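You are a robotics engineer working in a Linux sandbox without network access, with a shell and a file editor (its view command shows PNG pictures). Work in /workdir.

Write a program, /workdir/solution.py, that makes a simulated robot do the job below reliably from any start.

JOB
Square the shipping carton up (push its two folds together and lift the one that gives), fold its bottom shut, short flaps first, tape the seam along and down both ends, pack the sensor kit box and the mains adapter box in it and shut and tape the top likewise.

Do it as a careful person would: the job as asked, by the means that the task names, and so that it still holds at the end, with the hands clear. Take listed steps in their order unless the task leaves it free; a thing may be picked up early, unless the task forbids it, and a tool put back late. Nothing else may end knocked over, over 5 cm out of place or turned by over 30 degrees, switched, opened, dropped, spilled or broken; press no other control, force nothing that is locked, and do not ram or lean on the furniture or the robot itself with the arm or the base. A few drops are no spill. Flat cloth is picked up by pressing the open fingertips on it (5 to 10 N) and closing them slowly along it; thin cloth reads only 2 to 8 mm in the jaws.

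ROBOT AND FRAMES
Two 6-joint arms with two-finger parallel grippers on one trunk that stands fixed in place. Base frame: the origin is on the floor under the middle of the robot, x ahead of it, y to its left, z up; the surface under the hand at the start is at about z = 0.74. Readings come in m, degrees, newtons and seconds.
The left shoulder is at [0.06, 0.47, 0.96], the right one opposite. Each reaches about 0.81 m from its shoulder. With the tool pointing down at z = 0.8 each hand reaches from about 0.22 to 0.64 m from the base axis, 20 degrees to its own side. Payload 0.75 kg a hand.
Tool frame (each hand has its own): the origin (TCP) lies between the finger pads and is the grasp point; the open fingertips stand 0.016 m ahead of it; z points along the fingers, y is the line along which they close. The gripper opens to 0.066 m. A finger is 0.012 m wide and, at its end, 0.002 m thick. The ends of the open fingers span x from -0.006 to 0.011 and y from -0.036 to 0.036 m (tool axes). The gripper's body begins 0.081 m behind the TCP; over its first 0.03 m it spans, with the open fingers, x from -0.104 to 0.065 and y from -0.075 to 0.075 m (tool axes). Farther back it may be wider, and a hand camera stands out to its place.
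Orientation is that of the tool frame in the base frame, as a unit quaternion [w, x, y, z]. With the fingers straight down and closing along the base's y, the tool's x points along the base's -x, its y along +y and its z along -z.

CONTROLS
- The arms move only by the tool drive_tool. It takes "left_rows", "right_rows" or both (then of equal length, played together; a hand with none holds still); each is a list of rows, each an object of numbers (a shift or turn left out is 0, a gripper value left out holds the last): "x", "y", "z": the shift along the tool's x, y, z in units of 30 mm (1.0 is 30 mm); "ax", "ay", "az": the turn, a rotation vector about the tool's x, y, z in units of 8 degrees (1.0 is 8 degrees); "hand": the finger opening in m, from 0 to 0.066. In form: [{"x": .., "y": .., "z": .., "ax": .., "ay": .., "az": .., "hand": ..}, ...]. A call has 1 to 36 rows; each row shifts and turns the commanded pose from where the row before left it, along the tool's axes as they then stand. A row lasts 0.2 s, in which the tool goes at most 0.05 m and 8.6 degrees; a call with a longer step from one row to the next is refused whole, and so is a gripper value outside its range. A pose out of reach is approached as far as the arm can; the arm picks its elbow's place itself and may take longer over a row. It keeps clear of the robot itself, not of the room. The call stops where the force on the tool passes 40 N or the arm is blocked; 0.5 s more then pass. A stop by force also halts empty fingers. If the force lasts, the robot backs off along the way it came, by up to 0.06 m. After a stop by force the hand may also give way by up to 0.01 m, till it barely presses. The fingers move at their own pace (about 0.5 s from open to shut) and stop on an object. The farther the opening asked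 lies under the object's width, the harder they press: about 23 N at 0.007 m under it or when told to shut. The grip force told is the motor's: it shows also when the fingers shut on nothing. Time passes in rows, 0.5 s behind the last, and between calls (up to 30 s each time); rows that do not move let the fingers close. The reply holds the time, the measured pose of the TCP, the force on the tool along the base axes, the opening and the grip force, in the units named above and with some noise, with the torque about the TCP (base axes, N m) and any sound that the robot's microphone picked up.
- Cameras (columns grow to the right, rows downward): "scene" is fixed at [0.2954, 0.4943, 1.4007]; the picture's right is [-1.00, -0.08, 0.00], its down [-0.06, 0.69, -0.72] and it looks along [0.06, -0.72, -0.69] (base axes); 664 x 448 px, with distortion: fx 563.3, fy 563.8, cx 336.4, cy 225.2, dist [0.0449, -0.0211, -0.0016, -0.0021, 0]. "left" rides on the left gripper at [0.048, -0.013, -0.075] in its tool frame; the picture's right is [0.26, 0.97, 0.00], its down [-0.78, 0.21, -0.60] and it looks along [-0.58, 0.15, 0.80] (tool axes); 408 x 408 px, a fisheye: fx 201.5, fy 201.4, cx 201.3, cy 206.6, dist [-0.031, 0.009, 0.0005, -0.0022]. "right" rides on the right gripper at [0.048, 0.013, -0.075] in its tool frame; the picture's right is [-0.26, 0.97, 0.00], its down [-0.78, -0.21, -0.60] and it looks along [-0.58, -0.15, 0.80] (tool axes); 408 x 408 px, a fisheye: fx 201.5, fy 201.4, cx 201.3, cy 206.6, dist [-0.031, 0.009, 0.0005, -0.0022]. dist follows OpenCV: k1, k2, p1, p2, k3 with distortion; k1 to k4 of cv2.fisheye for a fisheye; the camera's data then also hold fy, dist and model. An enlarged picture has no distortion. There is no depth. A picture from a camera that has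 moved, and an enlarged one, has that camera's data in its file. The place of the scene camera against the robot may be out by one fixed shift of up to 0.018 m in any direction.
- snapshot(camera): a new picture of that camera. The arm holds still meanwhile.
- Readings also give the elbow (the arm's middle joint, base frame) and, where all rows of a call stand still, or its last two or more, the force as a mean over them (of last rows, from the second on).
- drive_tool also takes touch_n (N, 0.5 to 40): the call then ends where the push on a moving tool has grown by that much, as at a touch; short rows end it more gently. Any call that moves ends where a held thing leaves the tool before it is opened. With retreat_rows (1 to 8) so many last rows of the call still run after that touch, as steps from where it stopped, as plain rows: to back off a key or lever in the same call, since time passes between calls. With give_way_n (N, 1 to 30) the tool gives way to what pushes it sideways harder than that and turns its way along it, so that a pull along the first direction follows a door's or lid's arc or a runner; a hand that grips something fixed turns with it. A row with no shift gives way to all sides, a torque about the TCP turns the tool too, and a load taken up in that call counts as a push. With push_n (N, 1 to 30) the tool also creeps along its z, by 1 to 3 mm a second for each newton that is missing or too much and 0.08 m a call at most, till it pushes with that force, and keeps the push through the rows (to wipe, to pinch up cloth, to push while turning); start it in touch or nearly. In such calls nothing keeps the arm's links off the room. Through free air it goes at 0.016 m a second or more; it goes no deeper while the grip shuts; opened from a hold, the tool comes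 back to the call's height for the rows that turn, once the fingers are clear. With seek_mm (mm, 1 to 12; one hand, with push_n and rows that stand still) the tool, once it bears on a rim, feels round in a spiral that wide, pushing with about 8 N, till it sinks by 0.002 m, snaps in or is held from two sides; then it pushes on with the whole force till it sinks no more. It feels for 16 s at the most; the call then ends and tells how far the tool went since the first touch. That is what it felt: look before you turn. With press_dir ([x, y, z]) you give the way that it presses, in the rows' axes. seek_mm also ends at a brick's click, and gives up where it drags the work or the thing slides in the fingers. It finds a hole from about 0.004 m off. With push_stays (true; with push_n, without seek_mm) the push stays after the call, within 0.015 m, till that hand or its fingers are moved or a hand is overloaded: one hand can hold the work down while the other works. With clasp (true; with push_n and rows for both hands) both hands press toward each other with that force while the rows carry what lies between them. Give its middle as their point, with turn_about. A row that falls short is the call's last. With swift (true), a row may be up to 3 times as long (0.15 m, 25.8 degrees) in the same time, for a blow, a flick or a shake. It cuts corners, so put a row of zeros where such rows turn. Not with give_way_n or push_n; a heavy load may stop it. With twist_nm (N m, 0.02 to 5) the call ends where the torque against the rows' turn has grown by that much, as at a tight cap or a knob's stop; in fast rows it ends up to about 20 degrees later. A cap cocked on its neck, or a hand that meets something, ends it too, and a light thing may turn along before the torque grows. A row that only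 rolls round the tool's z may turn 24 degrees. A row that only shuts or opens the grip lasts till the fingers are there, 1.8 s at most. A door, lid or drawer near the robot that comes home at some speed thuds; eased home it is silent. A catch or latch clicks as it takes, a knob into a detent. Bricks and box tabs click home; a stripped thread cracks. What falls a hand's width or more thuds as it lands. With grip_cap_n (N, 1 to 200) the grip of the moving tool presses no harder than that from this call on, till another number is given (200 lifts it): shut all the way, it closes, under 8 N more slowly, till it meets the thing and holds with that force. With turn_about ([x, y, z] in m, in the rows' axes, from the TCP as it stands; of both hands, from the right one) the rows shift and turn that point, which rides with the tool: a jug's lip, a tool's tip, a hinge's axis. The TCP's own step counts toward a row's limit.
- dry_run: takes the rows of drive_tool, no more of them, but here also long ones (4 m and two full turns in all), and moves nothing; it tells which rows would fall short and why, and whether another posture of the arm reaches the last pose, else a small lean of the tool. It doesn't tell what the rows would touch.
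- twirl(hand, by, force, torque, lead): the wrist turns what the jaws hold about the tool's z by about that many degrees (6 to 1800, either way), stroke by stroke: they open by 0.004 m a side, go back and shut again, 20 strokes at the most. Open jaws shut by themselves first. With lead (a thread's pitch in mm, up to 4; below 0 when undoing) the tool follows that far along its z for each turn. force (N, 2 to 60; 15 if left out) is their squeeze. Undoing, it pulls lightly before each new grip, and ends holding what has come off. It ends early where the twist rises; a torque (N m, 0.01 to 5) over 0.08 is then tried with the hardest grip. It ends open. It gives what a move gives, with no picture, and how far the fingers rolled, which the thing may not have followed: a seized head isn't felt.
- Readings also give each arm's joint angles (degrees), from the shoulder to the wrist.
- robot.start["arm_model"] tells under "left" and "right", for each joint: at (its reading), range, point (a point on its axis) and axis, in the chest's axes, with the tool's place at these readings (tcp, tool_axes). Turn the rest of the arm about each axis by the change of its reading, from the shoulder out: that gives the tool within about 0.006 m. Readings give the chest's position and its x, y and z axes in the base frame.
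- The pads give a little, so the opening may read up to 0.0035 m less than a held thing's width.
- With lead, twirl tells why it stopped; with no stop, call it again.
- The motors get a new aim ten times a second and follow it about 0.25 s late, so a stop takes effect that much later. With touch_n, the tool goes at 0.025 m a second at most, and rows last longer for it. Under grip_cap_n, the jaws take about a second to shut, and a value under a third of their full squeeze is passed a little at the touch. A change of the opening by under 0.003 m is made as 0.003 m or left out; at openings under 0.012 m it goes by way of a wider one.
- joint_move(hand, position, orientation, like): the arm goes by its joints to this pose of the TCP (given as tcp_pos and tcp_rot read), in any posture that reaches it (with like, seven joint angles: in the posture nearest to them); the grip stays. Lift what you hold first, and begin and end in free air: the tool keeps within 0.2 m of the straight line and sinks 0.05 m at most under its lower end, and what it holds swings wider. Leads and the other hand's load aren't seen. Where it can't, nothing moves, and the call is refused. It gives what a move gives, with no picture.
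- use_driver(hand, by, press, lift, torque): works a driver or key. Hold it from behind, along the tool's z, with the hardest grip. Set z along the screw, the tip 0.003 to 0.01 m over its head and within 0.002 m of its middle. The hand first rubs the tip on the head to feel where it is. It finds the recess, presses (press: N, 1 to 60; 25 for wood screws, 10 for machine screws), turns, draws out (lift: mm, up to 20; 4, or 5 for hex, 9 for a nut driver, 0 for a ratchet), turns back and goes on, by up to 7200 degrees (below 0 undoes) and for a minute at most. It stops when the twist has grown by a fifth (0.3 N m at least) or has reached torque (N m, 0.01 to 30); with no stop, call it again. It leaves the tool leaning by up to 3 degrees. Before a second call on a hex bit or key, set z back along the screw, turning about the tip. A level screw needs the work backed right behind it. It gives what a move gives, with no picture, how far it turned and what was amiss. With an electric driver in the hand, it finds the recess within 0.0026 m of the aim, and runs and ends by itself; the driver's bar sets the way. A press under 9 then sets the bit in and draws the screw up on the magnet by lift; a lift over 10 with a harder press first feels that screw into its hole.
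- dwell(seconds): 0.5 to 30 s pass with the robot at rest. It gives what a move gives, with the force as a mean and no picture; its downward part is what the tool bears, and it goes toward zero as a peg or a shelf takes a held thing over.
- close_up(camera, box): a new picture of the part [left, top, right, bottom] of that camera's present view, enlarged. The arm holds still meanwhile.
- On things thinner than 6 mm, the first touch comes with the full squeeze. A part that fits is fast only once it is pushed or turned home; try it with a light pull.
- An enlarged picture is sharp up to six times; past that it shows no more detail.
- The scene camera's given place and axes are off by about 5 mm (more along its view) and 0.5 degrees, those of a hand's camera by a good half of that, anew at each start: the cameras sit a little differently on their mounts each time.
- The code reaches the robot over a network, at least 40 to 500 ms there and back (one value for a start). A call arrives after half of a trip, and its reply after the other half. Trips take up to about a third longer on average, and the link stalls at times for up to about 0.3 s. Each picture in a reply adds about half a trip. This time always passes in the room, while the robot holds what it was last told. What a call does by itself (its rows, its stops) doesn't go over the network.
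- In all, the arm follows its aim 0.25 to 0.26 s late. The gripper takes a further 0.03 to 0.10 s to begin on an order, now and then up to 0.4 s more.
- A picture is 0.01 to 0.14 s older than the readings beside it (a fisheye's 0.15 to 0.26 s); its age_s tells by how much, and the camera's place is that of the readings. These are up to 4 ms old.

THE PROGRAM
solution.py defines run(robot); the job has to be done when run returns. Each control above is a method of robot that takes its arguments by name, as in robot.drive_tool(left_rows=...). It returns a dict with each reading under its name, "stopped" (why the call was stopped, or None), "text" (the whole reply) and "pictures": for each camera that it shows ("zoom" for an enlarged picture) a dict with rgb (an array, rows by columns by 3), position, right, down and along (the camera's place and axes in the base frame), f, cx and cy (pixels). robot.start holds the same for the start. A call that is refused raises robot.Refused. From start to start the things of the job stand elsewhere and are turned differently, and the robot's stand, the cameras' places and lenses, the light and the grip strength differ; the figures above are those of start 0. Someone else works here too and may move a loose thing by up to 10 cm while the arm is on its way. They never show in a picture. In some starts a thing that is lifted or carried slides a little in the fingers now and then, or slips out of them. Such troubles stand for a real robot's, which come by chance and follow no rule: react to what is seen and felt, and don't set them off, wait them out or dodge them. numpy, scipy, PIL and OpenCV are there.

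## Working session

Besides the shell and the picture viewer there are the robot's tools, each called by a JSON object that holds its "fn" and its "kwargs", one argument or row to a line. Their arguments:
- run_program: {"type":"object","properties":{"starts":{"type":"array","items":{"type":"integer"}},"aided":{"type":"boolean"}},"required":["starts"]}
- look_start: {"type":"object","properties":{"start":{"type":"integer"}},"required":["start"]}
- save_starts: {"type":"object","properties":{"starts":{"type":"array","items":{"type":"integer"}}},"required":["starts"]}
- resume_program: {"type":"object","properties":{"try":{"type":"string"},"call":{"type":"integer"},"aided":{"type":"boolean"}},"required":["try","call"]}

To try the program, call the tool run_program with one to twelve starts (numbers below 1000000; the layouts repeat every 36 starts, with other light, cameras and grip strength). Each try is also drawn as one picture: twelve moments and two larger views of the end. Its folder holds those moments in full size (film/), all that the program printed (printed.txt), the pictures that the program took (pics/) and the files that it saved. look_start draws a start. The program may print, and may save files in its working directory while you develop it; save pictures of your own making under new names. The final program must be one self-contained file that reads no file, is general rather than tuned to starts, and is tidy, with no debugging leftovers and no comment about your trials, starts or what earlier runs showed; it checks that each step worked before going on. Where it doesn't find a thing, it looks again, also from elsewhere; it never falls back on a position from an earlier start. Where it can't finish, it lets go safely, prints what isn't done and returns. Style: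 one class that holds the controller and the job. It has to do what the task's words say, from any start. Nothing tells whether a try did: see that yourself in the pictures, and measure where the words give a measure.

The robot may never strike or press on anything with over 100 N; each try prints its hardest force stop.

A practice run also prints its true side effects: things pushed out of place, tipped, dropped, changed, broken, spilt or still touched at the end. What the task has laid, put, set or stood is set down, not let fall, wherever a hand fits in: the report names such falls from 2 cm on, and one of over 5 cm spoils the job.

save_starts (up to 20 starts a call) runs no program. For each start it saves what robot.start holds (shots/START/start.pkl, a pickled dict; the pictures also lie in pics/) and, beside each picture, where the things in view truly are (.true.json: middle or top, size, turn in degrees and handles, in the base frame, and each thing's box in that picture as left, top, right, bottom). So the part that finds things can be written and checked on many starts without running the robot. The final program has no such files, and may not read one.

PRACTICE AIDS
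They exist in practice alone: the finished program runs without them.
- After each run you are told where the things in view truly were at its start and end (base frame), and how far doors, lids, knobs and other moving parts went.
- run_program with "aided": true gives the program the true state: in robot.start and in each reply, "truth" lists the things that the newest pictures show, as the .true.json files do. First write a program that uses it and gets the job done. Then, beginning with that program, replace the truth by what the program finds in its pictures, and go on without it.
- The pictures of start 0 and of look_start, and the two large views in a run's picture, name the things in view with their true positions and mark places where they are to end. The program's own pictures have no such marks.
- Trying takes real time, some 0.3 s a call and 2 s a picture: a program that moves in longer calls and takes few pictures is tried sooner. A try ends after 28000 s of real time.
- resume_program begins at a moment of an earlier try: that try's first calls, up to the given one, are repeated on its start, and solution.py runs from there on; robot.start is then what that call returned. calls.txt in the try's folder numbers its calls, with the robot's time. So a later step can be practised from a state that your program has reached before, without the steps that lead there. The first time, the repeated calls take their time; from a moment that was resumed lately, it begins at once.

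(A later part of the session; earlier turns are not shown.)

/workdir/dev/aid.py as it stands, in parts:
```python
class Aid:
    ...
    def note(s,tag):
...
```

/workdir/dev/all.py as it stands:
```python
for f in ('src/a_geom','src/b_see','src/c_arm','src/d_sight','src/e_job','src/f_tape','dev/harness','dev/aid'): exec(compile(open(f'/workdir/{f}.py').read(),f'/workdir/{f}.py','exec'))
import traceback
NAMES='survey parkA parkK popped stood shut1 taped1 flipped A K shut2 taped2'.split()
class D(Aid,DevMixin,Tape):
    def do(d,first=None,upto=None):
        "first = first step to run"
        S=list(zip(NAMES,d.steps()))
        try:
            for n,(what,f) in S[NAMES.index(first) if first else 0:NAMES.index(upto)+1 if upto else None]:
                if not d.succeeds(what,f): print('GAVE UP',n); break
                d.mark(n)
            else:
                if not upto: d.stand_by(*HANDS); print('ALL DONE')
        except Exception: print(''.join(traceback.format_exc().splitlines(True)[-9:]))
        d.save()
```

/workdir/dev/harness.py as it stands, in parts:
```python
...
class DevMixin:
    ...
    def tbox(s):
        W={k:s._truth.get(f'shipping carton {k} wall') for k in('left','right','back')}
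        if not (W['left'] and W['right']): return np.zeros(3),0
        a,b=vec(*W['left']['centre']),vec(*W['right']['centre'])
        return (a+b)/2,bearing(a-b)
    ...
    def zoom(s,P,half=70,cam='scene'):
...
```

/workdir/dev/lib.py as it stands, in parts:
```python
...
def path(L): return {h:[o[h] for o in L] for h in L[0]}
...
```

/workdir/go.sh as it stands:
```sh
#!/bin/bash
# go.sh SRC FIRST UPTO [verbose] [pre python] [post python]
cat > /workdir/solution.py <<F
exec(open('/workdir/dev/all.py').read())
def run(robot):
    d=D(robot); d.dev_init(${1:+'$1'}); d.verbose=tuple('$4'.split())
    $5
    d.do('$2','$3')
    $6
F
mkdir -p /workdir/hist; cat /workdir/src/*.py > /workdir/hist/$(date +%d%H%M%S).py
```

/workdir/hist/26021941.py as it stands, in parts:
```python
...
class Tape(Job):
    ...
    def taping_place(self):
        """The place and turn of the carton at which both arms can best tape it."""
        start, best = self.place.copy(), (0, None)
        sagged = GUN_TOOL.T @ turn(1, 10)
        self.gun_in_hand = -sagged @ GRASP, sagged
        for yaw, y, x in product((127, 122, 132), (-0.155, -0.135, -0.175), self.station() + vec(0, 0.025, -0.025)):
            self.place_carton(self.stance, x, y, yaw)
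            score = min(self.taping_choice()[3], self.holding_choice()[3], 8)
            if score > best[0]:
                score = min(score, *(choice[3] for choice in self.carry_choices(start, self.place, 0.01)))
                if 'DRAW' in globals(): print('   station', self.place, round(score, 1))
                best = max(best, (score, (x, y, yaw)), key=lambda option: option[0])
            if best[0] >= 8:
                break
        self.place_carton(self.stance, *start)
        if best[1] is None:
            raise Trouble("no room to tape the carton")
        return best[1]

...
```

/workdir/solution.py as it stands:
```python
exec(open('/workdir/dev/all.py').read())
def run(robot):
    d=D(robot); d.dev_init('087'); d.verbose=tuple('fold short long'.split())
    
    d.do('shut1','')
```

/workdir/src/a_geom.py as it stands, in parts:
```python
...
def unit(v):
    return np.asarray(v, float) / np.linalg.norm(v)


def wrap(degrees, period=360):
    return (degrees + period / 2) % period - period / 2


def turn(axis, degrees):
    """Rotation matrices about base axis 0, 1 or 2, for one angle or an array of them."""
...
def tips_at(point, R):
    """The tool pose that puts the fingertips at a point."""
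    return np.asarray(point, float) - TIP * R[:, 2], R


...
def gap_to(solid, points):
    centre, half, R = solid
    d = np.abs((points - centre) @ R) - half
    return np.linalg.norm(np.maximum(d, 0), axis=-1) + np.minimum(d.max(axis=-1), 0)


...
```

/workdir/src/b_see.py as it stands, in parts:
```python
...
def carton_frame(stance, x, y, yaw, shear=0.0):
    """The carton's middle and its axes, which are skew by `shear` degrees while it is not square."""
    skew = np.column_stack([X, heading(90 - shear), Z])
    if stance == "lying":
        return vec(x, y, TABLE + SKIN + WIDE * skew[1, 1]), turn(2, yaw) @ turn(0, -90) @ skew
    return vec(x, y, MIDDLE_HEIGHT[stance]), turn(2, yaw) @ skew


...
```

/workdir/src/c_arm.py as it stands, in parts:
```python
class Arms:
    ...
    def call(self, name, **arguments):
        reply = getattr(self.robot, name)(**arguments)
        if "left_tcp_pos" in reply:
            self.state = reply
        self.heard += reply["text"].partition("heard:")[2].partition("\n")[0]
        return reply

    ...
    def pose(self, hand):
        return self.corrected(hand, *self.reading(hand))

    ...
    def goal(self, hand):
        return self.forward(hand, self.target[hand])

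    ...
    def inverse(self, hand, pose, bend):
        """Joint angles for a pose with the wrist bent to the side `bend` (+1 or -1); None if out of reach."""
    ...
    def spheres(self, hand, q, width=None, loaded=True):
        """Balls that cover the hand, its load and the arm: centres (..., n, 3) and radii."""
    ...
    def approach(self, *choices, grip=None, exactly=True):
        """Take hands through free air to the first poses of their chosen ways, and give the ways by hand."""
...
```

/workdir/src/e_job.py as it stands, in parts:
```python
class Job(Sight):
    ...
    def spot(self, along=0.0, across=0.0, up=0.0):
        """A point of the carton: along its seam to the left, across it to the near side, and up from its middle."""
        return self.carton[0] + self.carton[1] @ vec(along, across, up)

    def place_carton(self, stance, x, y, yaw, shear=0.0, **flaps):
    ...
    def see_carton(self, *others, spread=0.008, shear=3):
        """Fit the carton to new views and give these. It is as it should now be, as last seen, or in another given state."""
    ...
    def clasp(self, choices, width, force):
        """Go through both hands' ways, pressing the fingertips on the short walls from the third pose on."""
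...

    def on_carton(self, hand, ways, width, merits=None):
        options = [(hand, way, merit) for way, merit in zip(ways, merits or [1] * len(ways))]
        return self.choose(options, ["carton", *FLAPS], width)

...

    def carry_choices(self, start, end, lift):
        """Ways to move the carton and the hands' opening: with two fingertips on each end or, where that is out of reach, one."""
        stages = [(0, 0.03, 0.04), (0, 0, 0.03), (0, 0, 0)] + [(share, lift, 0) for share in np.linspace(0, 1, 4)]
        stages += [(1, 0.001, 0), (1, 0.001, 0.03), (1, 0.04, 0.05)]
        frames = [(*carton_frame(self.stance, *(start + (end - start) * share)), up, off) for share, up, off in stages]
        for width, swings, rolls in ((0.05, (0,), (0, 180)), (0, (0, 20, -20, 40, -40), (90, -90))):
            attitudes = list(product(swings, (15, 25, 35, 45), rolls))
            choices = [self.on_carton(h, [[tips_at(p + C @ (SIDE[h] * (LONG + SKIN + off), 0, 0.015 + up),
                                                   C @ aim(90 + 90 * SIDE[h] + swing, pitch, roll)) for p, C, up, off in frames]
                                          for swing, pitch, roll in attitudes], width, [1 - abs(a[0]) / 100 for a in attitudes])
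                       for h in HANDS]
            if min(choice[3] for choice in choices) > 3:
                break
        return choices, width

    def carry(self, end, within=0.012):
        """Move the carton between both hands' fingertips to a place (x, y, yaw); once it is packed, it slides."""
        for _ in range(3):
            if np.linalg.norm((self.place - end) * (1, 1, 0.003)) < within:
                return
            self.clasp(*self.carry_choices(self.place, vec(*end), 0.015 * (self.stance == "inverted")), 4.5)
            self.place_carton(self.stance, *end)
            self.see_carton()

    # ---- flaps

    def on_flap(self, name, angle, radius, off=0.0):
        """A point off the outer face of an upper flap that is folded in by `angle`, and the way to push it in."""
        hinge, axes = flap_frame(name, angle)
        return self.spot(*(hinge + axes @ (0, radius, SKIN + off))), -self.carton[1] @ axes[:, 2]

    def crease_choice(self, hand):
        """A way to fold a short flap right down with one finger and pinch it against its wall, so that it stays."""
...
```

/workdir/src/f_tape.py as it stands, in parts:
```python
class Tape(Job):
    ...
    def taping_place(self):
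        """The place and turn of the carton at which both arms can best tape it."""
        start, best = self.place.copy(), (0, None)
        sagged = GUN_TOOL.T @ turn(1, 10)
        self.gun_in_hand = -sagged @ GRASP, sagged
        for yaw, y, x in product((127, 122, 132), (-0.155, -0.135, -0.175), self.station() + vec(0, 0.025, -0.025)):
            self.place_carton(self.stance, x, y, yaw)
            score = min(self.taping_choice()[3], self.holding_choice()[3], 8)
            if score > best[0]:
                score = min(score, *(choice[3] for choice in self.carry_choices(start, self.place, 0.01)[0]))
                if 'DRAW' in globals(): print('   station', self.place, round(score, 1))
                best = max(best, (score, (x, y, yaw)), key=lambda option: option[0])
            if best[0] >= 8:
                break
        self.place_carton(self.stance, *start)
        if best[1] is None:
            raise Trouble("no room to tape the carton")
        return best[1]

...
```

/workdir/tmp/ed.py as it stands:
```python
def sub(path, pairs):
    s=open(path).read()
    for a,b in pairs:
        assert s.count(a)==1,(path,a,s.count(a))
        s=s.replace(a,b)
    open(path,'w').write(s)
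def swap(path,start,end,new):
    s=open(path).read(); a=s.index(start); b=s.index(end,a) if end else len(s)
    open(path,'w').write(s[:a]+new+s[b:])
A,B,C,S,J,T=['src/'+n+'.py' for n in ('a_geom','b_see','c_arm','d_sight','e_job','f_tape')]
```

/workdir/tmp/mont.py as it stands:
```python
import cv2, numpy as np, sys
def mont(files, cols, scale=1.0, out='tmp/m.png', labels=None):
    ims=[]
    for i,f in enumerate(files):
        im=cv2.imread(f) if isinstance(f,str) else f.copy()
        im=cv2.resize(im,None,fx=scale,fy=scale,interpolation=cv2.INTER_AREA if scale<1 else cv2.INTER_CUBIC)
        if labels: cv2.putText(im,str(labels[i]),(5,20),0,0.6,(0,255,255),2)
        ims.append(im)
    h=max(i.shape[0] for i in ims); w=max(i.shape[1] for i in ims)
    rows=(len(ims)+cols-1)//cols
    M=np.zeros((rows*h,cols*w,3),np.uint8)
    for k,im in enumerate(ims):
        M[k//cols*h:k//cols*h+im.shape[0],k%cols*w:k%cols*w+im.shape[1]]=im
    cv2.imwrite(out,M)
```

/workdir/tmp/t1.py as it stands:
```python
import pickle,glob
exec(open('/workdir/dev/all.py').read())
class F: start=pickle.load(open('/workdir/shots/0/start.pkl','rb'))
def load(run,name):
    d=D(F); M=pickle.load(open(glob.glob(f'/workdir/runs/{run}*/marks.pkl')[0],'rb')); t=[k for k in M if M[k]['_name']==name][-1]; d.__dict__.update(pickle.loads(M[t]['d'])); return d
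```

View /workdir/runs/090_start9/film.png

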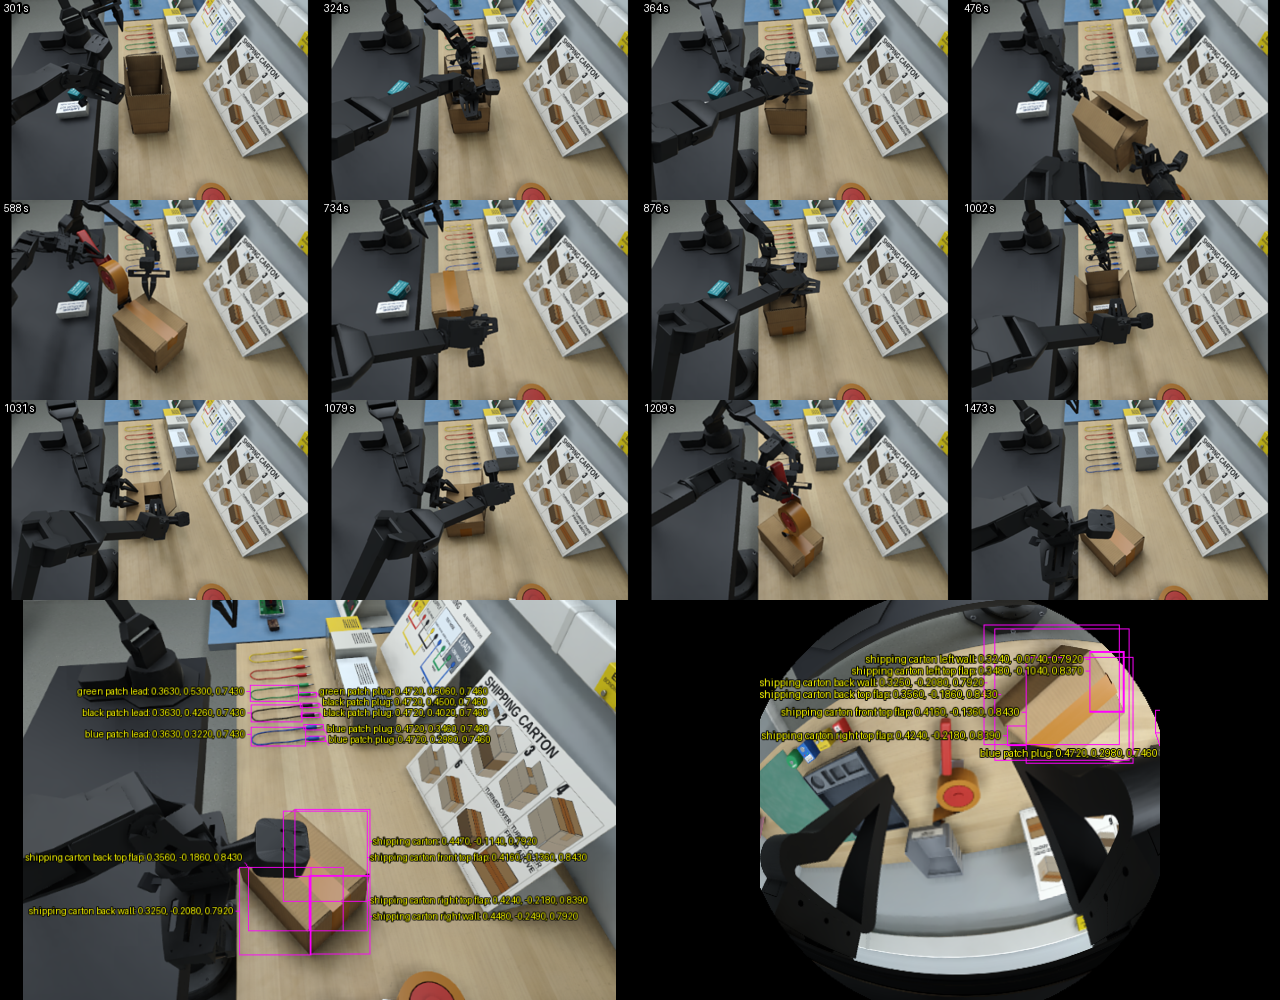

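```bash
cd /workdir && cat > tmp/x.py <<'E'
def probe(s):
    for force,end in ((4.5,(0.33,0,83)),(8,(0.39,0,83))):
        choices,width=s.carry_choices(s.place, vec(*end), 0.015)
        ways = s.approach(*choices, grip=width); print(force,width,[ways[h][0][1][:,2].round(2) for h in HANDS],[ways[h][0][1][:,0].round(2) for h in HANDS])
        count = len(ways["left"])
        for k in range(1, count):
            along = unit(ways["left"][k][0] - ways["right"][k][0]) * force * (2 <= k < count - 2)
            s.go(0.008 if k in (2, count - 3) else 0.016, push={h: -SIDE[h] * along for h in HANDS}, **{h: ways[h][k] for h in HANDS})
            if 2<=k<=8: s.note(f"clasp {k}")
        s.place_carton(s.stance,*end); s.see_carton()
E
./go.sh 090 taped1 taped1 "clasp" "exec(open('/workdir/tmp/x.py').read(),globals()); d.succeeds=lambda w,f:(probe(d),False)[1]"; grep -n "373.8\|662.5\|1137.5" runs/090_start9/calls.txt; python - <<'E'
import pickle,sys,cv2,numpy as np
sys.path.insert(0,'/workdir/tmp')
from mont import mont
V=pickle.load(open('/workdir/runs/090_start9/views.pkl','rb'))
print([v['n'] for v in V])
mont([v['colour'][:260,:,::-1] for v in V if v['hand']=='left' and v['n'] in range(290,298) or v['hand']=='left' and v['n'] in (*range(568,574),*range(630,637))],3,1.05,'/workdir/tmp/m.png')
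E
```

```text
180:180 373.8 s drive_tool
296:296 662.5 s drive_tool
373:373 862.1 s drive_tool
514:514 1137.5 s drive_tool
[158, 160, 179, 181, 196, 198, 215, 217, 232, 234, 240, 254, 294, 297, 312, 314, 330, 332, 348, 350, 370, 372, 387, 389, 393, 407, 409, 411, 416, 434, 436, 438, 469, 471, 496, 498, 513, 515, 520, 531, 570, 573, 575, 577, 581, 594, 634, 636]
```

View /workdir/tmp/m.png

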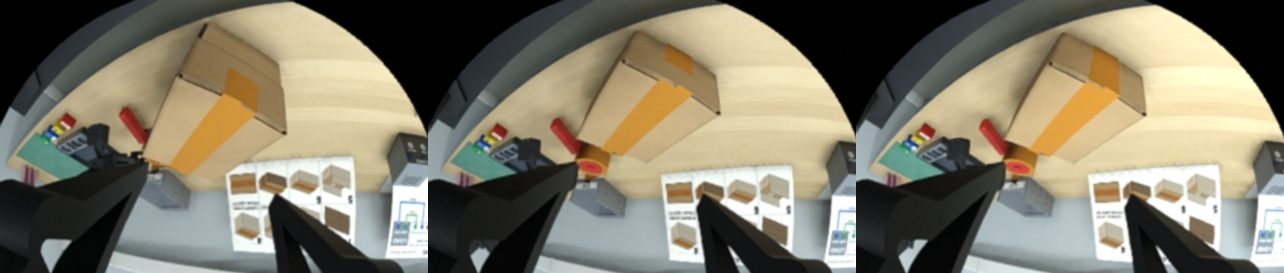

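{"fn": "resume_program", "kwargs": {
  "try": "090_start9",
  "call": 180,
  "aided": true
}}

```text
start 9: the program ran to its end; ended at 469 s after 49 calls; force stops 0; side effects: pk node is still touched; pk adapter is still touched; picture: runs/091_start9/film.png
truly, at the start (base frame, m): sensor kit box middle [0.631, 0.087, 0.76], turned 86.0 degrees; shipping carton inside top [0.406, -0.058, 0.818], turned -90.0 degrees; mains adapter box middle [0.5, 0.184, 0.76], turned 149.0 degrees; shipping carton back bottom flap middle [0.36, -0.208, 0.751], turned to 0.0 degrees (shut 90.0, open 0.0); shipping carton left bottom flap middle [0.366, -0.028, 0.748], turned to 0.0 degrees (shut 90.0, open 0.0); shipping carton front bottom flap middle [0.361, -0.058, 0.742], turned to 0.0 degrees (shut 90.0, open 0.0); blue patch lead middle [0.363, 0.322, 0.743]; shipping carton right bottom flap middle [0.364, -0.238, 0.744], turned to -0.0 degrees (shut 90.0, open 0.0); shipping carton back wall middle [0.449, -0.209, 0.751], turned to 178.0 degrees (shut 90.0, open 0.0); shipping carton left wall middle [0.45, -0.029, 0.748], turned to 2.0 degrees (shut 90.0, open 0.0); blue patch plug middle [0.472, 0.298, 0.746], turned -90.0 degrees; shipping carton right wall middle [0.449, -0.239, 0.744], turned to 2.0 degrees (shut 90.0, open 0.0); blue patch plug middle [0.472, 0.346, 0.746], turned -90.0 degrees; shipping carton left top flap middle [0.535, -0.029, 0.748], turned to 0.0 degrees (shut 90.0, open 0.0); shipping carton back top flap middle [0.538, -0.209, 0.751], turned to 0.0 degrees (shut 90.0, open 0.0); shipping carton front top flap middle [0.539, -0.059, 0.742], turned to 0.0 degrees (shut 90.0, open 0.0)
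truly, at the end (base frame, m): shipping carton middle [0.316, 0.008, 0.866], turned -95.0 degrees; sensor kit box middle [0.092, -0.022, 0.853], turned 180.0 degrees; shipping carton inside top [0.393, 0.001, 0.911], turned -95.0 degrees; mains adapter box middle [0.105, 0.08, 0.853], turned 60.0 degrees; shipping carton front bottom flap middle [0.345, 0.005, 0.942], turned to 49.7 degrees (shut 90.0, open 0.0); shipping carton right bottom flap middle [0.388, -0.071, 0.911], turned to 93.4 degrees (shut 90.0, open 0.0); shipping carton left bottom flap middle [0.397, 0.067, 0.911], turned to 92.7 degrees (shut 90.0, open 0.0); shipping carton right wall middle [0.384, -0.108, 0.866], turned to 87.4 degrees (shut 90.0, open 0.0); shipping carton left wall middle [0.402, 0.104, 0.866], turned to 87.4 degrees (shut 90.0, open 0.0); shipping carton back bottom flap middle [0.44, -0.009, 0.941], turned to 50.4 degrees (shut 90.0, open 0.0); shipping carton back wall middle [0.469, -0.012, 0.866], turned to 92.6 degrees (shut 90.0, open 0.0); shipping carton right top flap middle [0.383, -0.108, 0.782], turned to 0.0 degrees (shut 90.0, open 0.0); shipping carton left top flap middle [0.402, 0.104, 0.782], turned to 0.0 degrees (shut 90.0, open 0.0); shipping carton front top flap middle [0.317, 0.008, 0.778], turned to 0.9 degrees (shut 90.0, open 0.0); blue patch lead middle [0.363, 0.322, 0.743]; shipping carton back top flap middle [0.469, -0.012, 0.778], turned to -0.5 degrees (shut 90.0, open 0.0)
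truly, parts that move: shipping carton back bottom flap turns from 90 (shut) to 0 (open) degrees: 0 at the start, -1.5 to 90.4 on the way, 50.4 at the end; shipping carton left bottom flap turns from 90 (shut) to 0 (open) degrees: 0 at the start, 0 to 172 on the way, 92.7 at the end; shipping carton front bottom flap turns from 90 (shut) to 0 (open) degrees: 0 at the start, -1.5 to 90.4 on the way, 49.7 at the end; shipping carton right bottom flap turns from 90 (shut) to 0 (open) degrees: -0 at the start, -0 to 172 on the way, 93.4 at the end; shipping carton back wall turns from 90 (shut) to 0 (open) degrees: 178 at the start, 91 to 178 on the way, 92.6 at the end; shipping carton left wall turns from 90 (shut) to 0 (open) degrees: 2 at the start, 2 to 89 on the way, 87.4 at the end; shipping carton right wall turns from 90 (shut) to 0 (open) degrees: 2 at the start, 2 to 89 on the way, 87.4 at the end; shipping carton left top flap turns from 90 (shut) to 0 (open) degrees: 0 at the start, 0 to 0 on the way, 0 at the end
.866] yaw=87 tilt=90       l dp=[ 4.  5. -4.] F=[-1. 13. -4.] w=0.0496 r dp=[ 2. -7. -8.] F=[ -2. -14.  -4.] w=0.05
[193] clasp 4 wall 87 l93 r94 f50 b50 c=[ 0.389 -0.005  0.866] yaw=86 tilt=90       l dp=[ 7.  6. -2.] F=[ 7.  8. -2.] w=0.0496 r dp=[ 5. -6. -4.] F=[ 4. -8. -1.] w=0.05
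[195] clasp 5 wall 87 l93 r94 f50 b50 c=[ 0.39  -0.005  0.866] yaw=85 tilt=90       l dp=[ 8.  6. -2.] F=[ 6. 10. -3.] w=0.0496 r dp=[ 5. -6. -3.] F=[ 4. -8. -1.] w=0.05
[197] clasp 6 wall 87 l93 r94 f50 b50 c=[ 0.388 -0.006  0.866] yaw=86 tilt=90       l dp=[ 7.  6. -1.] F=[ 6.  8. -2.] w=0.0496 r dp=[ 6. -6. -2.] F=[ 4. -7. -2.] w=0.05
[199] clasp 7 wall 87 l93 r94 f50 b50 c=[ 0.388 -0.006  0.866] yaw=87 tilt=90       l dp=[8. 6. 0.] F=[ 2. 11.  3.] w=0.0496 r dp=[ 5. -5. -2.] F=[  0. -11.   3.] w=0.0502
[201] clasp 8 wall 87 l93 r94 f50 b50 c=[ 0.388 -0.008  0.866] yaw=86 tilt=90       l dp=[ 2. -2.  1.] F=[ 4. -2. -3.] w=0.0498 r dp=[1. 1. 1.] F=[ 4.  4. -2.] w=0.05
[206] inv true 388 -8 86 2 93 94 50 50 | guess -58 8 -3 | fit -1 1 -0 1 4 2 -8 -1 [0.3  0.76]
8 0.05 [array([-0.05, -0.71, -0.71]), array([ 0.05,  0.71, -0.71])] [array([-0.05, -0.71,  0.71]), array([0.05, 0.71, 0.71])]
[213] clasp 2 wall 87 l93 r94 f50 b50 c=[ 0.39  -0.008  0.866] yaw=88 tilt=90       l dp=[ 3.  7. -4.] F=[-4. 22.  1.] w=0.0496 r dp=[ 2. -7. -5.] F=[ -6. -22.   1.] w=0.05
[215] clasp 3 wall 87 l93 r94 f50 b50 c=[ 0.39  -0.008  0.866] yaw=88 tilt=90       l dp=[ 2.  7. -6.] F=[ 1. 19. -4.] w=0.0496 r dp=[ 1. -7. -6.] F=[ -3. -19.  -4.] w=0.05
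[217] clasp 4 wall 87 l93 r93 f50 b50 c=[ 0.39  -0.007  0.866] yaw=87 tilt=90       l dp=[ 1.  5. -3.] F=[-3. 20.  1.] w=0.0498 r dp=[ 6. -9. -4.] F=[  5. -15.  -2.] w=0.05
[219] clasp 5 wall 87 l93 r93 f50 b50 c=[ 0.392 -0.005  0.866] yaw=86 tilt=90       l dp=[ 3.  5. -3.] F=[-3. 19.  0.] w=0.0496 r dp=[ 6. -9. -4.] F=[  4. -15.  -2.] w=0.05
[221] clasp 6 wall 87 l93 r93 f50 b50 c=[ 0.392 -0.003  0.866] yaw=85 tilt=90       l dp=[ 2.  5. -4.] F=[-4. 19.  1.] w=0.0498 r dp=[ 5. -9. -5.] F=[  4. -15.  -2.] w=0.05
[223] clasp 7 wall 87 l93 r93 f50 b50 c=[ 0.393 -0.002  0.866] yaw=85 tilt=90       l dp=[ 3.  7. -3.] F=[ 3. 16.  2.] w=0.0498 r dp=[ 5. -7. -3.] F=[ -1. -17.   3.] w=0.05
[225] clasp 8 wall 87 l93 r93 f50 b50 c=[ 0.393 -0.002  0.866] yaw=85 tilt=90       l dp=[ 1.  1. -1.] F=[ 4. -3. -3.] w=0.0498 r dp=[1. 1. 1.] F=[ 4.  3. -3.] w=0.05
[230] inv true 393 -2 85 3 93 93 50 50 | guess -3 2 -2 | fit -3 0 1 -1 -1 -2 -4 -1 [0.66 0.66]
GAVE UP taped1
```

```bash
cd /workdir && cat > tmp/x.py <<'E'
def probe(s):
    out=[]
    for width,roll,pitch in [(0.05,180,p) for p in (0,8,16,28)]+[(0.05,0,p) for p in (-8,10,25,45)]+[(0,90,p) for p in (15,30,45)]+[(0,-90,p) for p in (30,45,60)]:
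        s.call('snapshot',camera='scene'); c,y=s.tbox(); s.place_carton(s.stance,c[0],c[1],90+wrap(y-90,180))
        p,C=s.carton
        st=[(0.03,0.04),(0,0.025),(0,0),(0.025,0),(0.025,0),(0,0),(0,0.03),(0.03,0.05)]
        ch=[s.on_carton(h,[[tips_at(p + C @ (SIDE[h] * (LONG + SKIN + off), 0, 0.015 + up), C @ aim(90 + 90 * SIDE[h], pitch, roll)) for up,off in st]],width) for h in HANDS]
        if any(c[0] is None for c in ch): print(width,roll,pitch,'no'); continue
        ways=s.approach(*ch,grip=width); t=C[:,0]; P={h:-SIDE[h]*t*5 for h in HANDS}
        s.go(0.016,**{h:ways[h][1] for h in HANDS}); s.go(0.008,push=P,**{h:ways[h][2] for h in HANDS}); s.go(0.01,**{h:ways[h][3] for h in HANDS})
        z=[]
        for _ in range(2):
            s.call('snapshot',camera='scene'); z.append((s.T('left wall')['centre'][2],s.T('right wall')['centre'][2])); 
            if not _: s.call('dwell',seconds=2)
        print(width,roll,pitch,((np.array(z)-0.866)*1000).round().ravel(),'dp',[((s.pose(h)[0]-s.goal(h)[0])@C*1000).round() for h in HANDS])
        s.go(0.01,**{h:ways[h][5] for h in HANDS}); s.go(0.016,push={h:np.zeros(3) for h in HANDS},**{h:ways[h][6] for h in HANDS}); s.go(0.02,**{h:ways[h][7] for h in HANDS})
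E
./go.sh 090 taped1 taped1 "clasp" "exec(open('/workdir/tmp/x.py').read(),globals()); d.succeeds=lambda w,f:(probe(d),False)[1]"
```

```text
(no output)
```

{"fn": "resume_program", "kwargs": {
  "try": "090_start9",
  "call": 180,
  "aided": true
}}

```text
start 9: the program ran to its end; ended at 717 s after 199 calls; force stops 0; side effects: pk node is still touched; pk adapter is still touched; picture: runs/092_start9/film.png
truly, at the start (base frame, m): sensor kit box middle [0.631, 0.087, 0.76], turned 86.0 degrees; shipping carton inside top [0.406, -0.058, 0.818], turned -90.0 degrees; mains adapter box middle [0.5, 0.184, 0.76], turned 149.0 degrees; shipping carton back bottom flap middle [0.36, -0.208, 0.751], turned to 0.0 degrees (shut 90.0, open 0.0); shipping carton left bottom flap middle [0.366, -0.028, 0.748], turned to 0.0 degrees (shut 90.0, open 0.0); shipping carton front bottom flap middle [0.361, -0.058, 0.742], turned to 0.0 degrees (shut 90.0, open 0.0); blue patch lead middle [0.363, 0.322, 0.743]; shipping carton right bottom flap middle [0.364, -0.238, 0.744], turned to -0.0 degrees (shut 90.0, open 0.0); shipping carton back wall middle [0.449, -0.209, 0.751], turned to 178.0 degrees (shut 90.0, open 0.0); shipping carton left wall middle [0.45, -0.029, 0.748], turned to 2.0 degrees (shut 90.0, open 0.0); blue patch plug middle [0.472, 0.298, 0.746], turned -90.0 degrees; shipping carton right wall middle [0.449, -0.239, 0.744], turned to 2.0 degrees (shut 90.0, open 0.0); blue patch plug middle [0.472, 0.346, 0.746], turned -90.0 degrees; shipping carton left top flap middle [0.535, -0.029, 0.748], turned to 0.0 degrees (shut 90.0, open 0.0); shipping carton back top flap middle [0.538, -0.209, 0.751], turned to 0.0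 degrees (shut 90.0, open 0.0); shipping carton front top flap middle [0.539, -0.059, 0.742], turned to 0.0 degrees (shut 90.0, open 0.0)
truly, at the end (base frame, m): shipping carton middle [0.344, -0.033, 0.866], turned -81.0 degrees; sensor kit box middle [0.092, -0.022, 0.853], turned 180.0 degrees; shipping carton inside top [0.419, -0.021, 0.911], turned -81.0 degrees; mains adapter box middle [0.105, 0.08, 0.853], turned 60.0 degrees; shipping carton right wall middle [0.437, -0.13, 0.866], turned to 87.4 degrees (shut 90.0, open 0.0); shipping carton left wall middle [0.403, 0.081, 0.866], turned to 87.4 degrees (shut 90.0, open 0.0); shipping carton left bottom flap middle [0.407, 0.043, 0.912], turned to 92.6 degrees (shut 90.0, open 0.0); shipping carton right bottom flap middle [0.433, -0.092, 0.911], turned to 93.3 degrees (shut 90.0, open 0.0); shipping carton right top flap middle [0.437, -0.13, 0.782], turned to 0.0 degrees (shut 90.0, open 0.0); shipping carton left top flap middle [0.403, 0.081, 0.782], turned to 0.0 degrees (shut 90.0, open 0.0); shipping carton front bottom flap middle [0.372, -0.029, 0.942], turned to 49.6 degrees (shut 90.0, open 0.0); shipping carton back bottom flap middle [0.467, -0.02, 0.942], turned to 50.3 degrees (shut 90.0, open 0.0); shipping carton back wall middle [0.496, -0.015, 0.866], turned to 92.6 degrees (shut 90.0, open 0.0); shipping carton front top flap middle [0.344, -0.033, 0.778], turned to 0.0 degrees (shut 90.0, open 0.0); shipping carton back top flap middle [0.496, -0.015, 0.778], turned to 0.6 degrees (shut 90.0, open 0.0); blue patch plug middle [0.472, 0.298, 0.746], turned -90.0 degrees
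truly, parts that move: shipping carton back bottom flap turns from 90 (shut) to 0 (open) degrees: 0 at the start, 0 to 50.6 on the way, 50.3 at the end; shipping carton left bottom flap turns from 90 (shut) to 0 (open) degrees: 0 at the start, 0 to 92.8 on the way, 92.6 at the end; shipping carton front bottom flap turns from 90 (shut) to 0 (open) degrees: 0 at the start, 0 to 49.9 on the way, 49.6 at the end; shipping carton right bottom flap turns from 90 (shut) to 0 (open) degrees: -0 at the start, -0 to 93.5 on the way, 93.3 at the end; shipping carton back wall turns from 90 (shut) to 0 (open) degrees: 178 at the start, 90.6 to 178 on the way, 92.6 at the end; shipping carton left wall turns from 90 (shut) to 0 (open) degrees: 2 at the start, 2 to 89.4 on the way, 87.4 at the end; shipping carton right wall turns from 90 (shut) to 0 (open) degrees: 2 at the start, 2 to 89.4 on the way, 87.4 at the end; shipping carton left top flap turns from 90 (shut) to 0 (open) degrees: 0 at the start, 0 to 0 on the way, 0 at the end
restored shut1 373.8 373.8
0.05 180 0 [21. 22. 22. 22.] dp [array([-1.,  3., -4.]), array([-2., -0., -2.])]
0.05 180 8 [21. 23. 21. 23.] dp [array([ 0.,  2., -3.]), array([-3., -1., -1.])]
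0.05 180 16 [20. 21. 21. 22.] dp [array([ 3., -0., -3.]), array([-4., -2., -3.])]
0.05 180 28 [0. 0. 0. 0.] dp [array([ 5., -2., -3.]), array([-5., -3., -4.])]
0.05 0 -8 [21. 22. 21. 22.] dp [array([ 1.,  0., -5.]), array([-2.,  0., -6.])]
0.05 0 10 [19. 22. 19. 22.] dp [array([ 0.,  3., -5.]), array([-1.,  0., -3.])]
0.05 0 25 [0. 0. 0. 0.] dp [array([ 1.,  1., -2.]), array([-2., -1., -3.])]
0.05 0 45 [0. 0. 0. 0.] dp [array([ 2., -0., -4.]), array([-3.,  1., -2.])]
0 90 15 [21. 22. 21. 22.] dp [array([ 0.,  1., -4.]), array([-1., -1., -3.])]
0 90 30 [0. 0. 0. 0.] dp [array([ 1.,  1., -2.]), array([-0.,  2., -2.])]
0 90 45 [21. 21. 22. 22.] dp [array([ 1.,  1., -4.]), array([-1.,  1., -2.])]
0 -90 30 [0. 0. 0. 0.] dp [array([ 1.,  1., -4.]), array([-0.,  0., -1.])]
0 -90 45 [19. 21. 20. 22.] dp [array([ 1.,  4., -5.]), array([-1.,  1., -2.])]
0 -90 60 [19. 18. 20. 19.] dp [array([ 2.,  2., -5.]), array([-1.,  2., -8.])]
GAVE UP taped1
```

```bash
cd /workdir && sed -i 's/for width,roll,pitch in .*/for width,roll,pitch in [(0.05,0,p) for p in (25,25,10,10,25,17,35)]+[(0,90,p) for p in (30,30,22,38,15,30)]:/' tmp/x.py && python - <<'E'
s=open('/workdir/tmp/x.py').read()
s=s.replace("for _ in range(2):","for _ in range(1):").replace("            if not _: s.call('dwell',seconds=2)\n","")
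s=s.replace("for h in HANDS])\n        s.go(0.01,**","for h in HANDS],[np.round(s.state[h+'_force']) for h in HANDS]); s.zoom(s.spot(LONG,0,0.03),45)\n        s.go(0.01,**")
open('/workdir/tmp/x.py','w').write(s)
E
cat tmp/x.py | tail -5
```

```text
        z=[]
        for _ in range(1):
            s.call('snapshot',camera='scene'); z.append((s.T('left wall')['centre'][2],s.T('right wall')['centre'][2])); 
        print(width,roll,pitch,((np.array(z)-0.866)*1000).round().ravel(),'dp',[((s.pose(h)[0]-s.goal(h)[0])@C*1000).round() for h in HANDS],[np.round(s.state[h+'_force']) for h in HANDS]); s.zoom(s.spot(LONG,0,0.03),45)
        s.go(0.01,**{h:ways[h][5] for h in HANDS}); s.go(0.016,push={h:np.zeros(3) for h in HANDS},**{h:ways[h][6] for h in HANDS}); s.go(0.02,**{h:ways[h][7] for h in HANDS})
```

{"fn": "resume_program", "kwargs": {
  "try": "090_start9",
  "call": 180,
  "aided": true
}}

```text
start 9: the program ran to its end; ended at 618 s after 171 calls; force stops 0; side effects: pk node is still touched; pk adapter is still touched; picture: runs/093_start9/film.png
truly, at the start (base frame, m): sensor kit box middle [0.631, 0.087, 0.76], turned 86.0 degrees; shipping carton inside top [0.406, -0.058, 0.818], turned -90.0 degrees; mains adapter box middle [0.5, 0.184, 0.76], turned 149.0 degrees; shipping carton back bottom flap middle [0.36, -0.208, 0.751], turned to 0.0 degrees (shut 90.0, open 0.0); shipping carton left bottom flap middle [0.366, -0.028, 0.748], turned to 0.0 degrees (shut 90.0, open 0.0); shipping carton front bottom flap middle [0.361, -0.058, 0.742], turned to 0.0 degrees (shut 90.0, open 0.0); blue patch lead middle [0.363, 0.322, 0.743]; shipping carton right bottom flap middle [0.364, -0.238, 0.744], turned to -0.0 degrees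 (shut 90.0, open 0.0); shipping carton back wall middle [0.449, -0.209, 0.751], turned to 178.0 degrees (shut 90.0, open 0.0); shipping carton left wall middle [0.45, -0.029, 0.748], turned to 2.0 degrees (shut 90.0, open 0.0); blue patch plug middle [0.472, 0.298, 0.746], turned -90.0 degrees; shipping carton right wall middle [0.449, -0.239, 0.744], turned to 2.0 degrees (shut 90.0, open 0.0); blue patch plug middle [0.472, 0.346, 0.746], turned -90.0 degrees; shipping carton left top flap middle [0.535, -0.029, 0.748], turned to 0.0 degrees (shut 90.0, open 0.0); shipping carton back top flap middle [0.538, -0.209, 0.751], turned to 0.0 degrees (shut 90.0, open 0.0); shipping carton front top flap middle [0.539, -0.059, 0.742], turned to 0.0 degrees (shut 90.0, open 0.0)
truly, at the end (base frame, m): shipping carton middle [0.327, -0.035, 0.866], turned -77.0 degrees; sensor kit box middle [0.092, -0.022, 0.853], turned 180.0 degrees; shipping carton inside top [0.402, -0.017, 0.911], turned -77.0 degrees; mains adapter box middle [0.105, 0.08, 0.853], turned 60.0 degrees; shipping carton left wall middle [0.379, 0.084, 0.866], turned to 87.4 degrees (shut 90.0, open 0.0); shipping carton right wall middle [0.427, -0.125, 0.866], turned to 87.4 degrees (shut 90.0, open 0.0); shipping carton left bottom flap middle [0.386, 0.046, 0.911], turned to 92.6 degrees (shut 90.0, open 0.0); shipping carton right bottom flap middle [0.42, -0.087, 0.911], turned to 93.3 degrees (shut 90.0, open 0.0); shipping carton left top flap middle [0.379, 0.084, 0.782], turned to 0.0 degrees (shut 90.0, open 0.0); shipping carton right top flap middle [0.427, -0.125, 0.782], turned to 0.0 degrees (shut 90.0, open 0.0); shipping carton front bottom flap middle [0.356, -0.028, 0.942],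 turned to 49.6 degrees (shut 90.0, open 0.0); shipping carton back bottom flap middle [0.45, -0.013, 0.942], turned to 50.3 degrees (shut 90.0, open 0.0); shipping carton back wall middle [0.479, -0.007, 0.866], turned to 92.6 degrees (shut 90.0, open 0.0); shipping carton back top flap middle [0.478, -0.007, 0.778], turned to 1.0 degrees (shut 90.0, open 0.0); shipping carton front top flap middle [0.327, -0.035, 0.778], turned to -0.3 degrees (shut 90.0, open 0.0); blue patch plug middle [0.472, 0.298, 0.746], turned -90.0 degrees
truly, parts that move: shipping carton back bottom flap turns from 90 (shut) to 0 (open) degrees: 0 at the start, 0 to 50.6 on the way, 50.3 at the end; shipping carton left bottom flap turns from 90 (shut) to 0 (open) degrees: 0 at the start, 0 to 92.8 on the way, 92.6 at the end; shipping carton front bottom flap turns from 90 (shut) to 0 (open) degrees: 0 at the start, 0 to 49.9 on the way, 49.6 at the end; shipping carton right bottom flap turns from 90 (shut) to 0 (open) degrees: -0 at the start, -0 to 93.5 on the way, 93.3 at the end; shipping carton back wall turns from 90 (shut) to 0 (open) degrees: 178 at the start, 91.2 to 178 on the way, 92.6 at the end; shipping carton left wall turns from 90 (shut) to 0 (open) degrees: 2 at the start, 2 to 88.8 on the way, 87.4 at the end; shipping carton right wall turns from 90 (shut) to 0 (open) degrees: 2 at the start, 2 to 88.8 on the way, 87.4 at the end; shipping carton left top flap turns from 90 (shut) to 0 (open) degrees: 0 at the start, 0 to 0 on the way, 0 at the end
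restored shut1 373.8 373.8
0.05 0 25 [0. 0.] dp [array([-0.,  1., -2.]), array([-3.,  0., -4.])] [array([ 0., 10., -4.]), array([ -2., -12.,  -4.])]
0.05 0 25 [0. 0.] dp [array([ 1.,  2., -3.]), array([-2.,  2., -5.])] [array([ 1.,  9., -3.]), array([ -1., -12.,  -4.])]
0.05 0 10 [21. 22.] dp [array([ 0.,  1., -5.]), array([-1., -2., -3.])] [array([ 5.,  6., -5.]), array([ 4., -7., -5.])]
0.05 0 10 [21. 23.] dp [array([ 0.,  3., -8.]), array([-1., -1., -3.])] [array([ 4.,  5., -4.]), array([ 4., -8., -5.])]
0.05 0 25 [0. 0.] dp [array([ 1.,  1., -3.]), array([-1.,  1., -6.])] [array([-0., 10., -4.]), array([ -0., -11.,  -3.])]
0.05 0 17 [10. 22.] dp [array([ 1.,  1., -4.]), array([-2., -2., -1.])] [array([ 2.,  9., -5.]), array([  3., -10.,  -5.])]
0.05 0 35 [0. 0.] dp [array([ 2.,  1., -5.]), array([-2.,  1., -3.])] [array([-2.,  9., -4.]), array([ 0., -9., -4.])]
0 90 30 [0. 0.] dp [array([ 2.,  1., -5.]), array([ 0.,  2., -3.])] [array([-2., 10., -4.]), array([  0., -11.,  -4.])]
0 90 30 [0. 0.] dp [array([ 3.,  1., -6.]), array([ 1.,  2., -2.])] [array([-2., 10., -4.]), array([  1., -10.,  -3.])]
0 90 22 [0. 0.] dp [array([ 2.,  0., -3.]), array([ 1.,  2., -2.])] [array([-2.,  9., -4.]), array([  0., -10.,  -4.])]
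0 90 38 [21. 22.] dp [array([ 3.,  3., -7.]), array([ 1.,  3., -3.])] [array([-2.,  9., -4.]), array([ 2., -9., -3.])]
0 90 15 [21. 22.] dp [array([ 1., -1., -3.]), array([-1., -1., -5.])] [array([ 2.,  9., -4.]), array([ 6., -9., -4.])]
0 90 30 [0. 0.] dp [array([ 3.,  1., -5.]), array([ 1.,  3., -4.])] [array([-2., 10., -4.]), array([ 1., -9., -4.])]
GAVE UP taped1
```

```bash
cd /workdir && ls -la --time-style=full-iso runs/0[345]*/printed.txt | awk '{print substr($7,1,8),$9}' | sed 's/runs.//; s/.printed.txt//' | tr '\n' ';'; for r in runs/04[0-9]*; do tail -1 $r/calls.txt; done | tr '\n' ';'
cat > tmp/e.py <<'E'
exec(open('tmp/ed.py').read())
swap(J,"    def carry_choices","    # ---- flaps",'''    def carry_choices(self, start, end, lift):
        """Ways to move the carton between two fingertips. These grip the card when they meet it squarely or at a wide slant."""
        stages = [(0, 0.03, 0.04), (0, 0, 0.03), (0, 0, 0)] + [(share, lift, 0) for share in np.linspace(0, 1, 4)]
        stages += [(1, 0.001, 0), (1, 0.001, 0.03), (1, 0.04, 0.05)]
        frames = [(*carton_frame(self.stance, *(start + (end - start) * share)), up, off) for share, up, off in stages]
        attitudes = list(product((0, 25, -25, 50, -50), (90, -90)))
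        return [self.on_carton(h, [[tips_at(p + C @ (SIDE[h] * (LONG + SKIN + off), 0, 0.015 + up),
                                            C @ turn(0, cant) @ aim(90 + 90 * SIDE[h], 51, roll)) for p, C, up, off in frames]
                                   for cant, roll in attitudes], 0, [1 - abs(cant) / 200 for cant, _ in attitudes])
                for h in HANDS]

    def carry(self, end, within=0.012):
        """Move the carton to a place (x, y, yaw); once it is packed, it slides."""
        for _ in range(3):
            if np.linalg.norm((self.place - end) * (1, 1, 0.003)) < within:
                return
            self.clasp(self.carry_choices(self.place, vec(*end), 0.015 * (self.stance == "inverted")), 0, 4.5)
            self.place_carton(self.stance, *end)
            self.see_carton()

''')
swap(J,"        count = len(ways[\"left\"])","    def on_carton",'''        across = [unit(left[0] - right[0]) * force for left, right in zip(ways["left"], ways["right"])]
        for part, pace, pressing in ((slice(1, 2), 0.016, 0), (slice(2, 3), 0.008, 1), (slice(3, 4), 0.012, 1),
                                     (slice(4, -3), 0.013, 1), (slice(-3, -2), 0.008, 1), (slice(-2, None), 0.014, 0)):
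            self.go(pace, push={h: -SIDE[h] * pressing * np.array(across[part]) for h in HANDS},
                    **{h: ways[h][part] for h in HANDS})
            self.note(f"clasp {part.start}")

''')
sub(T,[("self.carry_choices(start, self.place, 0.01)[0]))","self.carry_choices(start, self.place, 0.01)))")])
E
python tmp/e.py; cat > tmp/q.py <<'E'
exec(open('/workdir/tmp/t1.py').read())
import time
d=load('087','stood')
for stance in ('inverted','upright'):
  for x in (0.36,0.41):
    d.edge=x-0.11
    for fl in ((98,98,50,50),(0,0,0,0),(0,0,-32,-32)):
      d.place_carton(stance,x,0,90,**dict(zip(FLAPS,fl)))
      o=[]
      for end in ((x,-0.155,127),(0.52,-0.03,129),(0.48,0.05,70),(0.34,0.08,100)):
        ch=d.carry_choices(d.place,vec(*end),0.01)
        g=[min(gap_to(d.solids[f],(sp:=d.spheres(c[0],d.inverse(c[0],c[1][2],c[2]),0))[0][2:]).__sub__(sp[1][2:]).min() for f in FLAPS) for c in ch if c[0]]
        o.append((*[round(float(c[3]),1) for c in ch],round(1000*min(g+[1]))))
      print(stance,x,fl,o)
E
python -W ignore tmp/q.py
```

```text
20:55:52 030_start9;21:02:00 031_start9;21:06:35 032_start9;21:09:11 033_start9;21:12:34 034_start9;21:16:24 035_start9;21:22:26 036_start9;21:27:50 037_start9;21:29:38 038_start9;21:31:26 039_start9;21:38:36 040_start9;21:42:25 041_start9;21:45:07 042_start9;21:46:59 043_start9;21:50:27 044_start9;21:53:41 045_start9;22:01:34 046_start9;22:07:11 047_start9;22:12:02 048_start9;22:23:54 049_start9;22:28:43 050_start9;22:33:40 051_start9;22:38:03 052_start9;22:40:06 053_start9;22:42:57 054_start9;22:46:06 055_start9;22:49:12 056_start9;22:51:44 057_start9;22:56:11 058_start36;22:56:43 058_start38;22:56:11 058_start40;22:57:39 058_start42;22:57:21 058_start44;22:56:16 058_start46;22:57:15 058_start48;22:57:59 058_start50;22:57:36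 058_start52;22:56:39 058_start54;22:57:25 058_start56;22:57:15 058_start60;23:22:39 059_start9;125 261.5 s snapshot;127 259.5 s snapshot;155 289.9 s snapshot;155 292.7 s close_up;195 349.2 s close_up;210 382.8 s snapshot;250 445.6 s drive_tool;282 505.8 s drive_tool;342 627.2 s drive_tool;210 392.9 s drive_tool;inverted 0.36 (98, 98, 50, 50) [(10.0, 11.9, 5), (10.4, 8.8, 8), (11.9, 11.9, 5), (11.9, 11.9, 5)]
inverted 0.36 (0, 0, 0, 0) [(10.0, 11.9, 3), (10.4, 8.8, 3), (11.9, 11.9, 5), (11.9, 11.9, 5)]
inverted 0.36 (0, 0, -32, -32) [(10.0, 11.9, 3), (10.4, 8.8, 3), (11.9, 11.9, 5), (11.9, 11.9, 5)]
inverted 0.41 (98, 98, 50, 50) [(11.9, 11.9, 5), (10.4, 8.9, 8), (11.9, 11.9, 5), (11.9, 11.9, 5)]
inverted 0.41 (0, 0, 0, 0) [(11.9, 11.9, 5), (10.4, 8.9, 3), (11.9, 11.9, 5), (11.9, 11.9, 5)]
inverted 0.41 (0, 0, -32, -32) [(11.9, 11.9, 5), (10.4, 8.9, 3), (11.9, 11.9, 5), (11.9, 11.9, 5)]
upright 0.36 (98, 98, 50, 50) [(8.9, 11.8, 5), (10.4, 7.3, 8), (8.8, 11.8, 5), (11.8, 11.8, 5)]
upright 0.36 (0, 0, 0, 0) [(8.9, 11.8, 5), (10.4, 7.3, 3), (8.8, 11.8, 5), (11.8, 11.8, 5)]
upright 0.36 (0, 0, -32, -32) [(8.9, 11.8, 5), (10.4, 7.3, 3), (8.8, 11.8, 5), (11.8, 11.8, 5)]
upright 0.41 (98, 98, 50, 50) [(10.2, 11.8, 5), (10.4, 7.3, 8), (8.8, 11.8, 5), (11.8, 11.8, 5)]
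upright 0.41 (0, 0, 0, 0) [(10.2, 11.8, 3), (10.4, 7.3, 3), (8.8, 11.8, 5), (11.8, 11.8, 5)]
upright 0.41 (0, 0, -32, -32) [(10.2, 11.8, 3), (10.4, 7.3, 3), (8.8, 11.8, 5), (11.8, 11.8, 5)]
```

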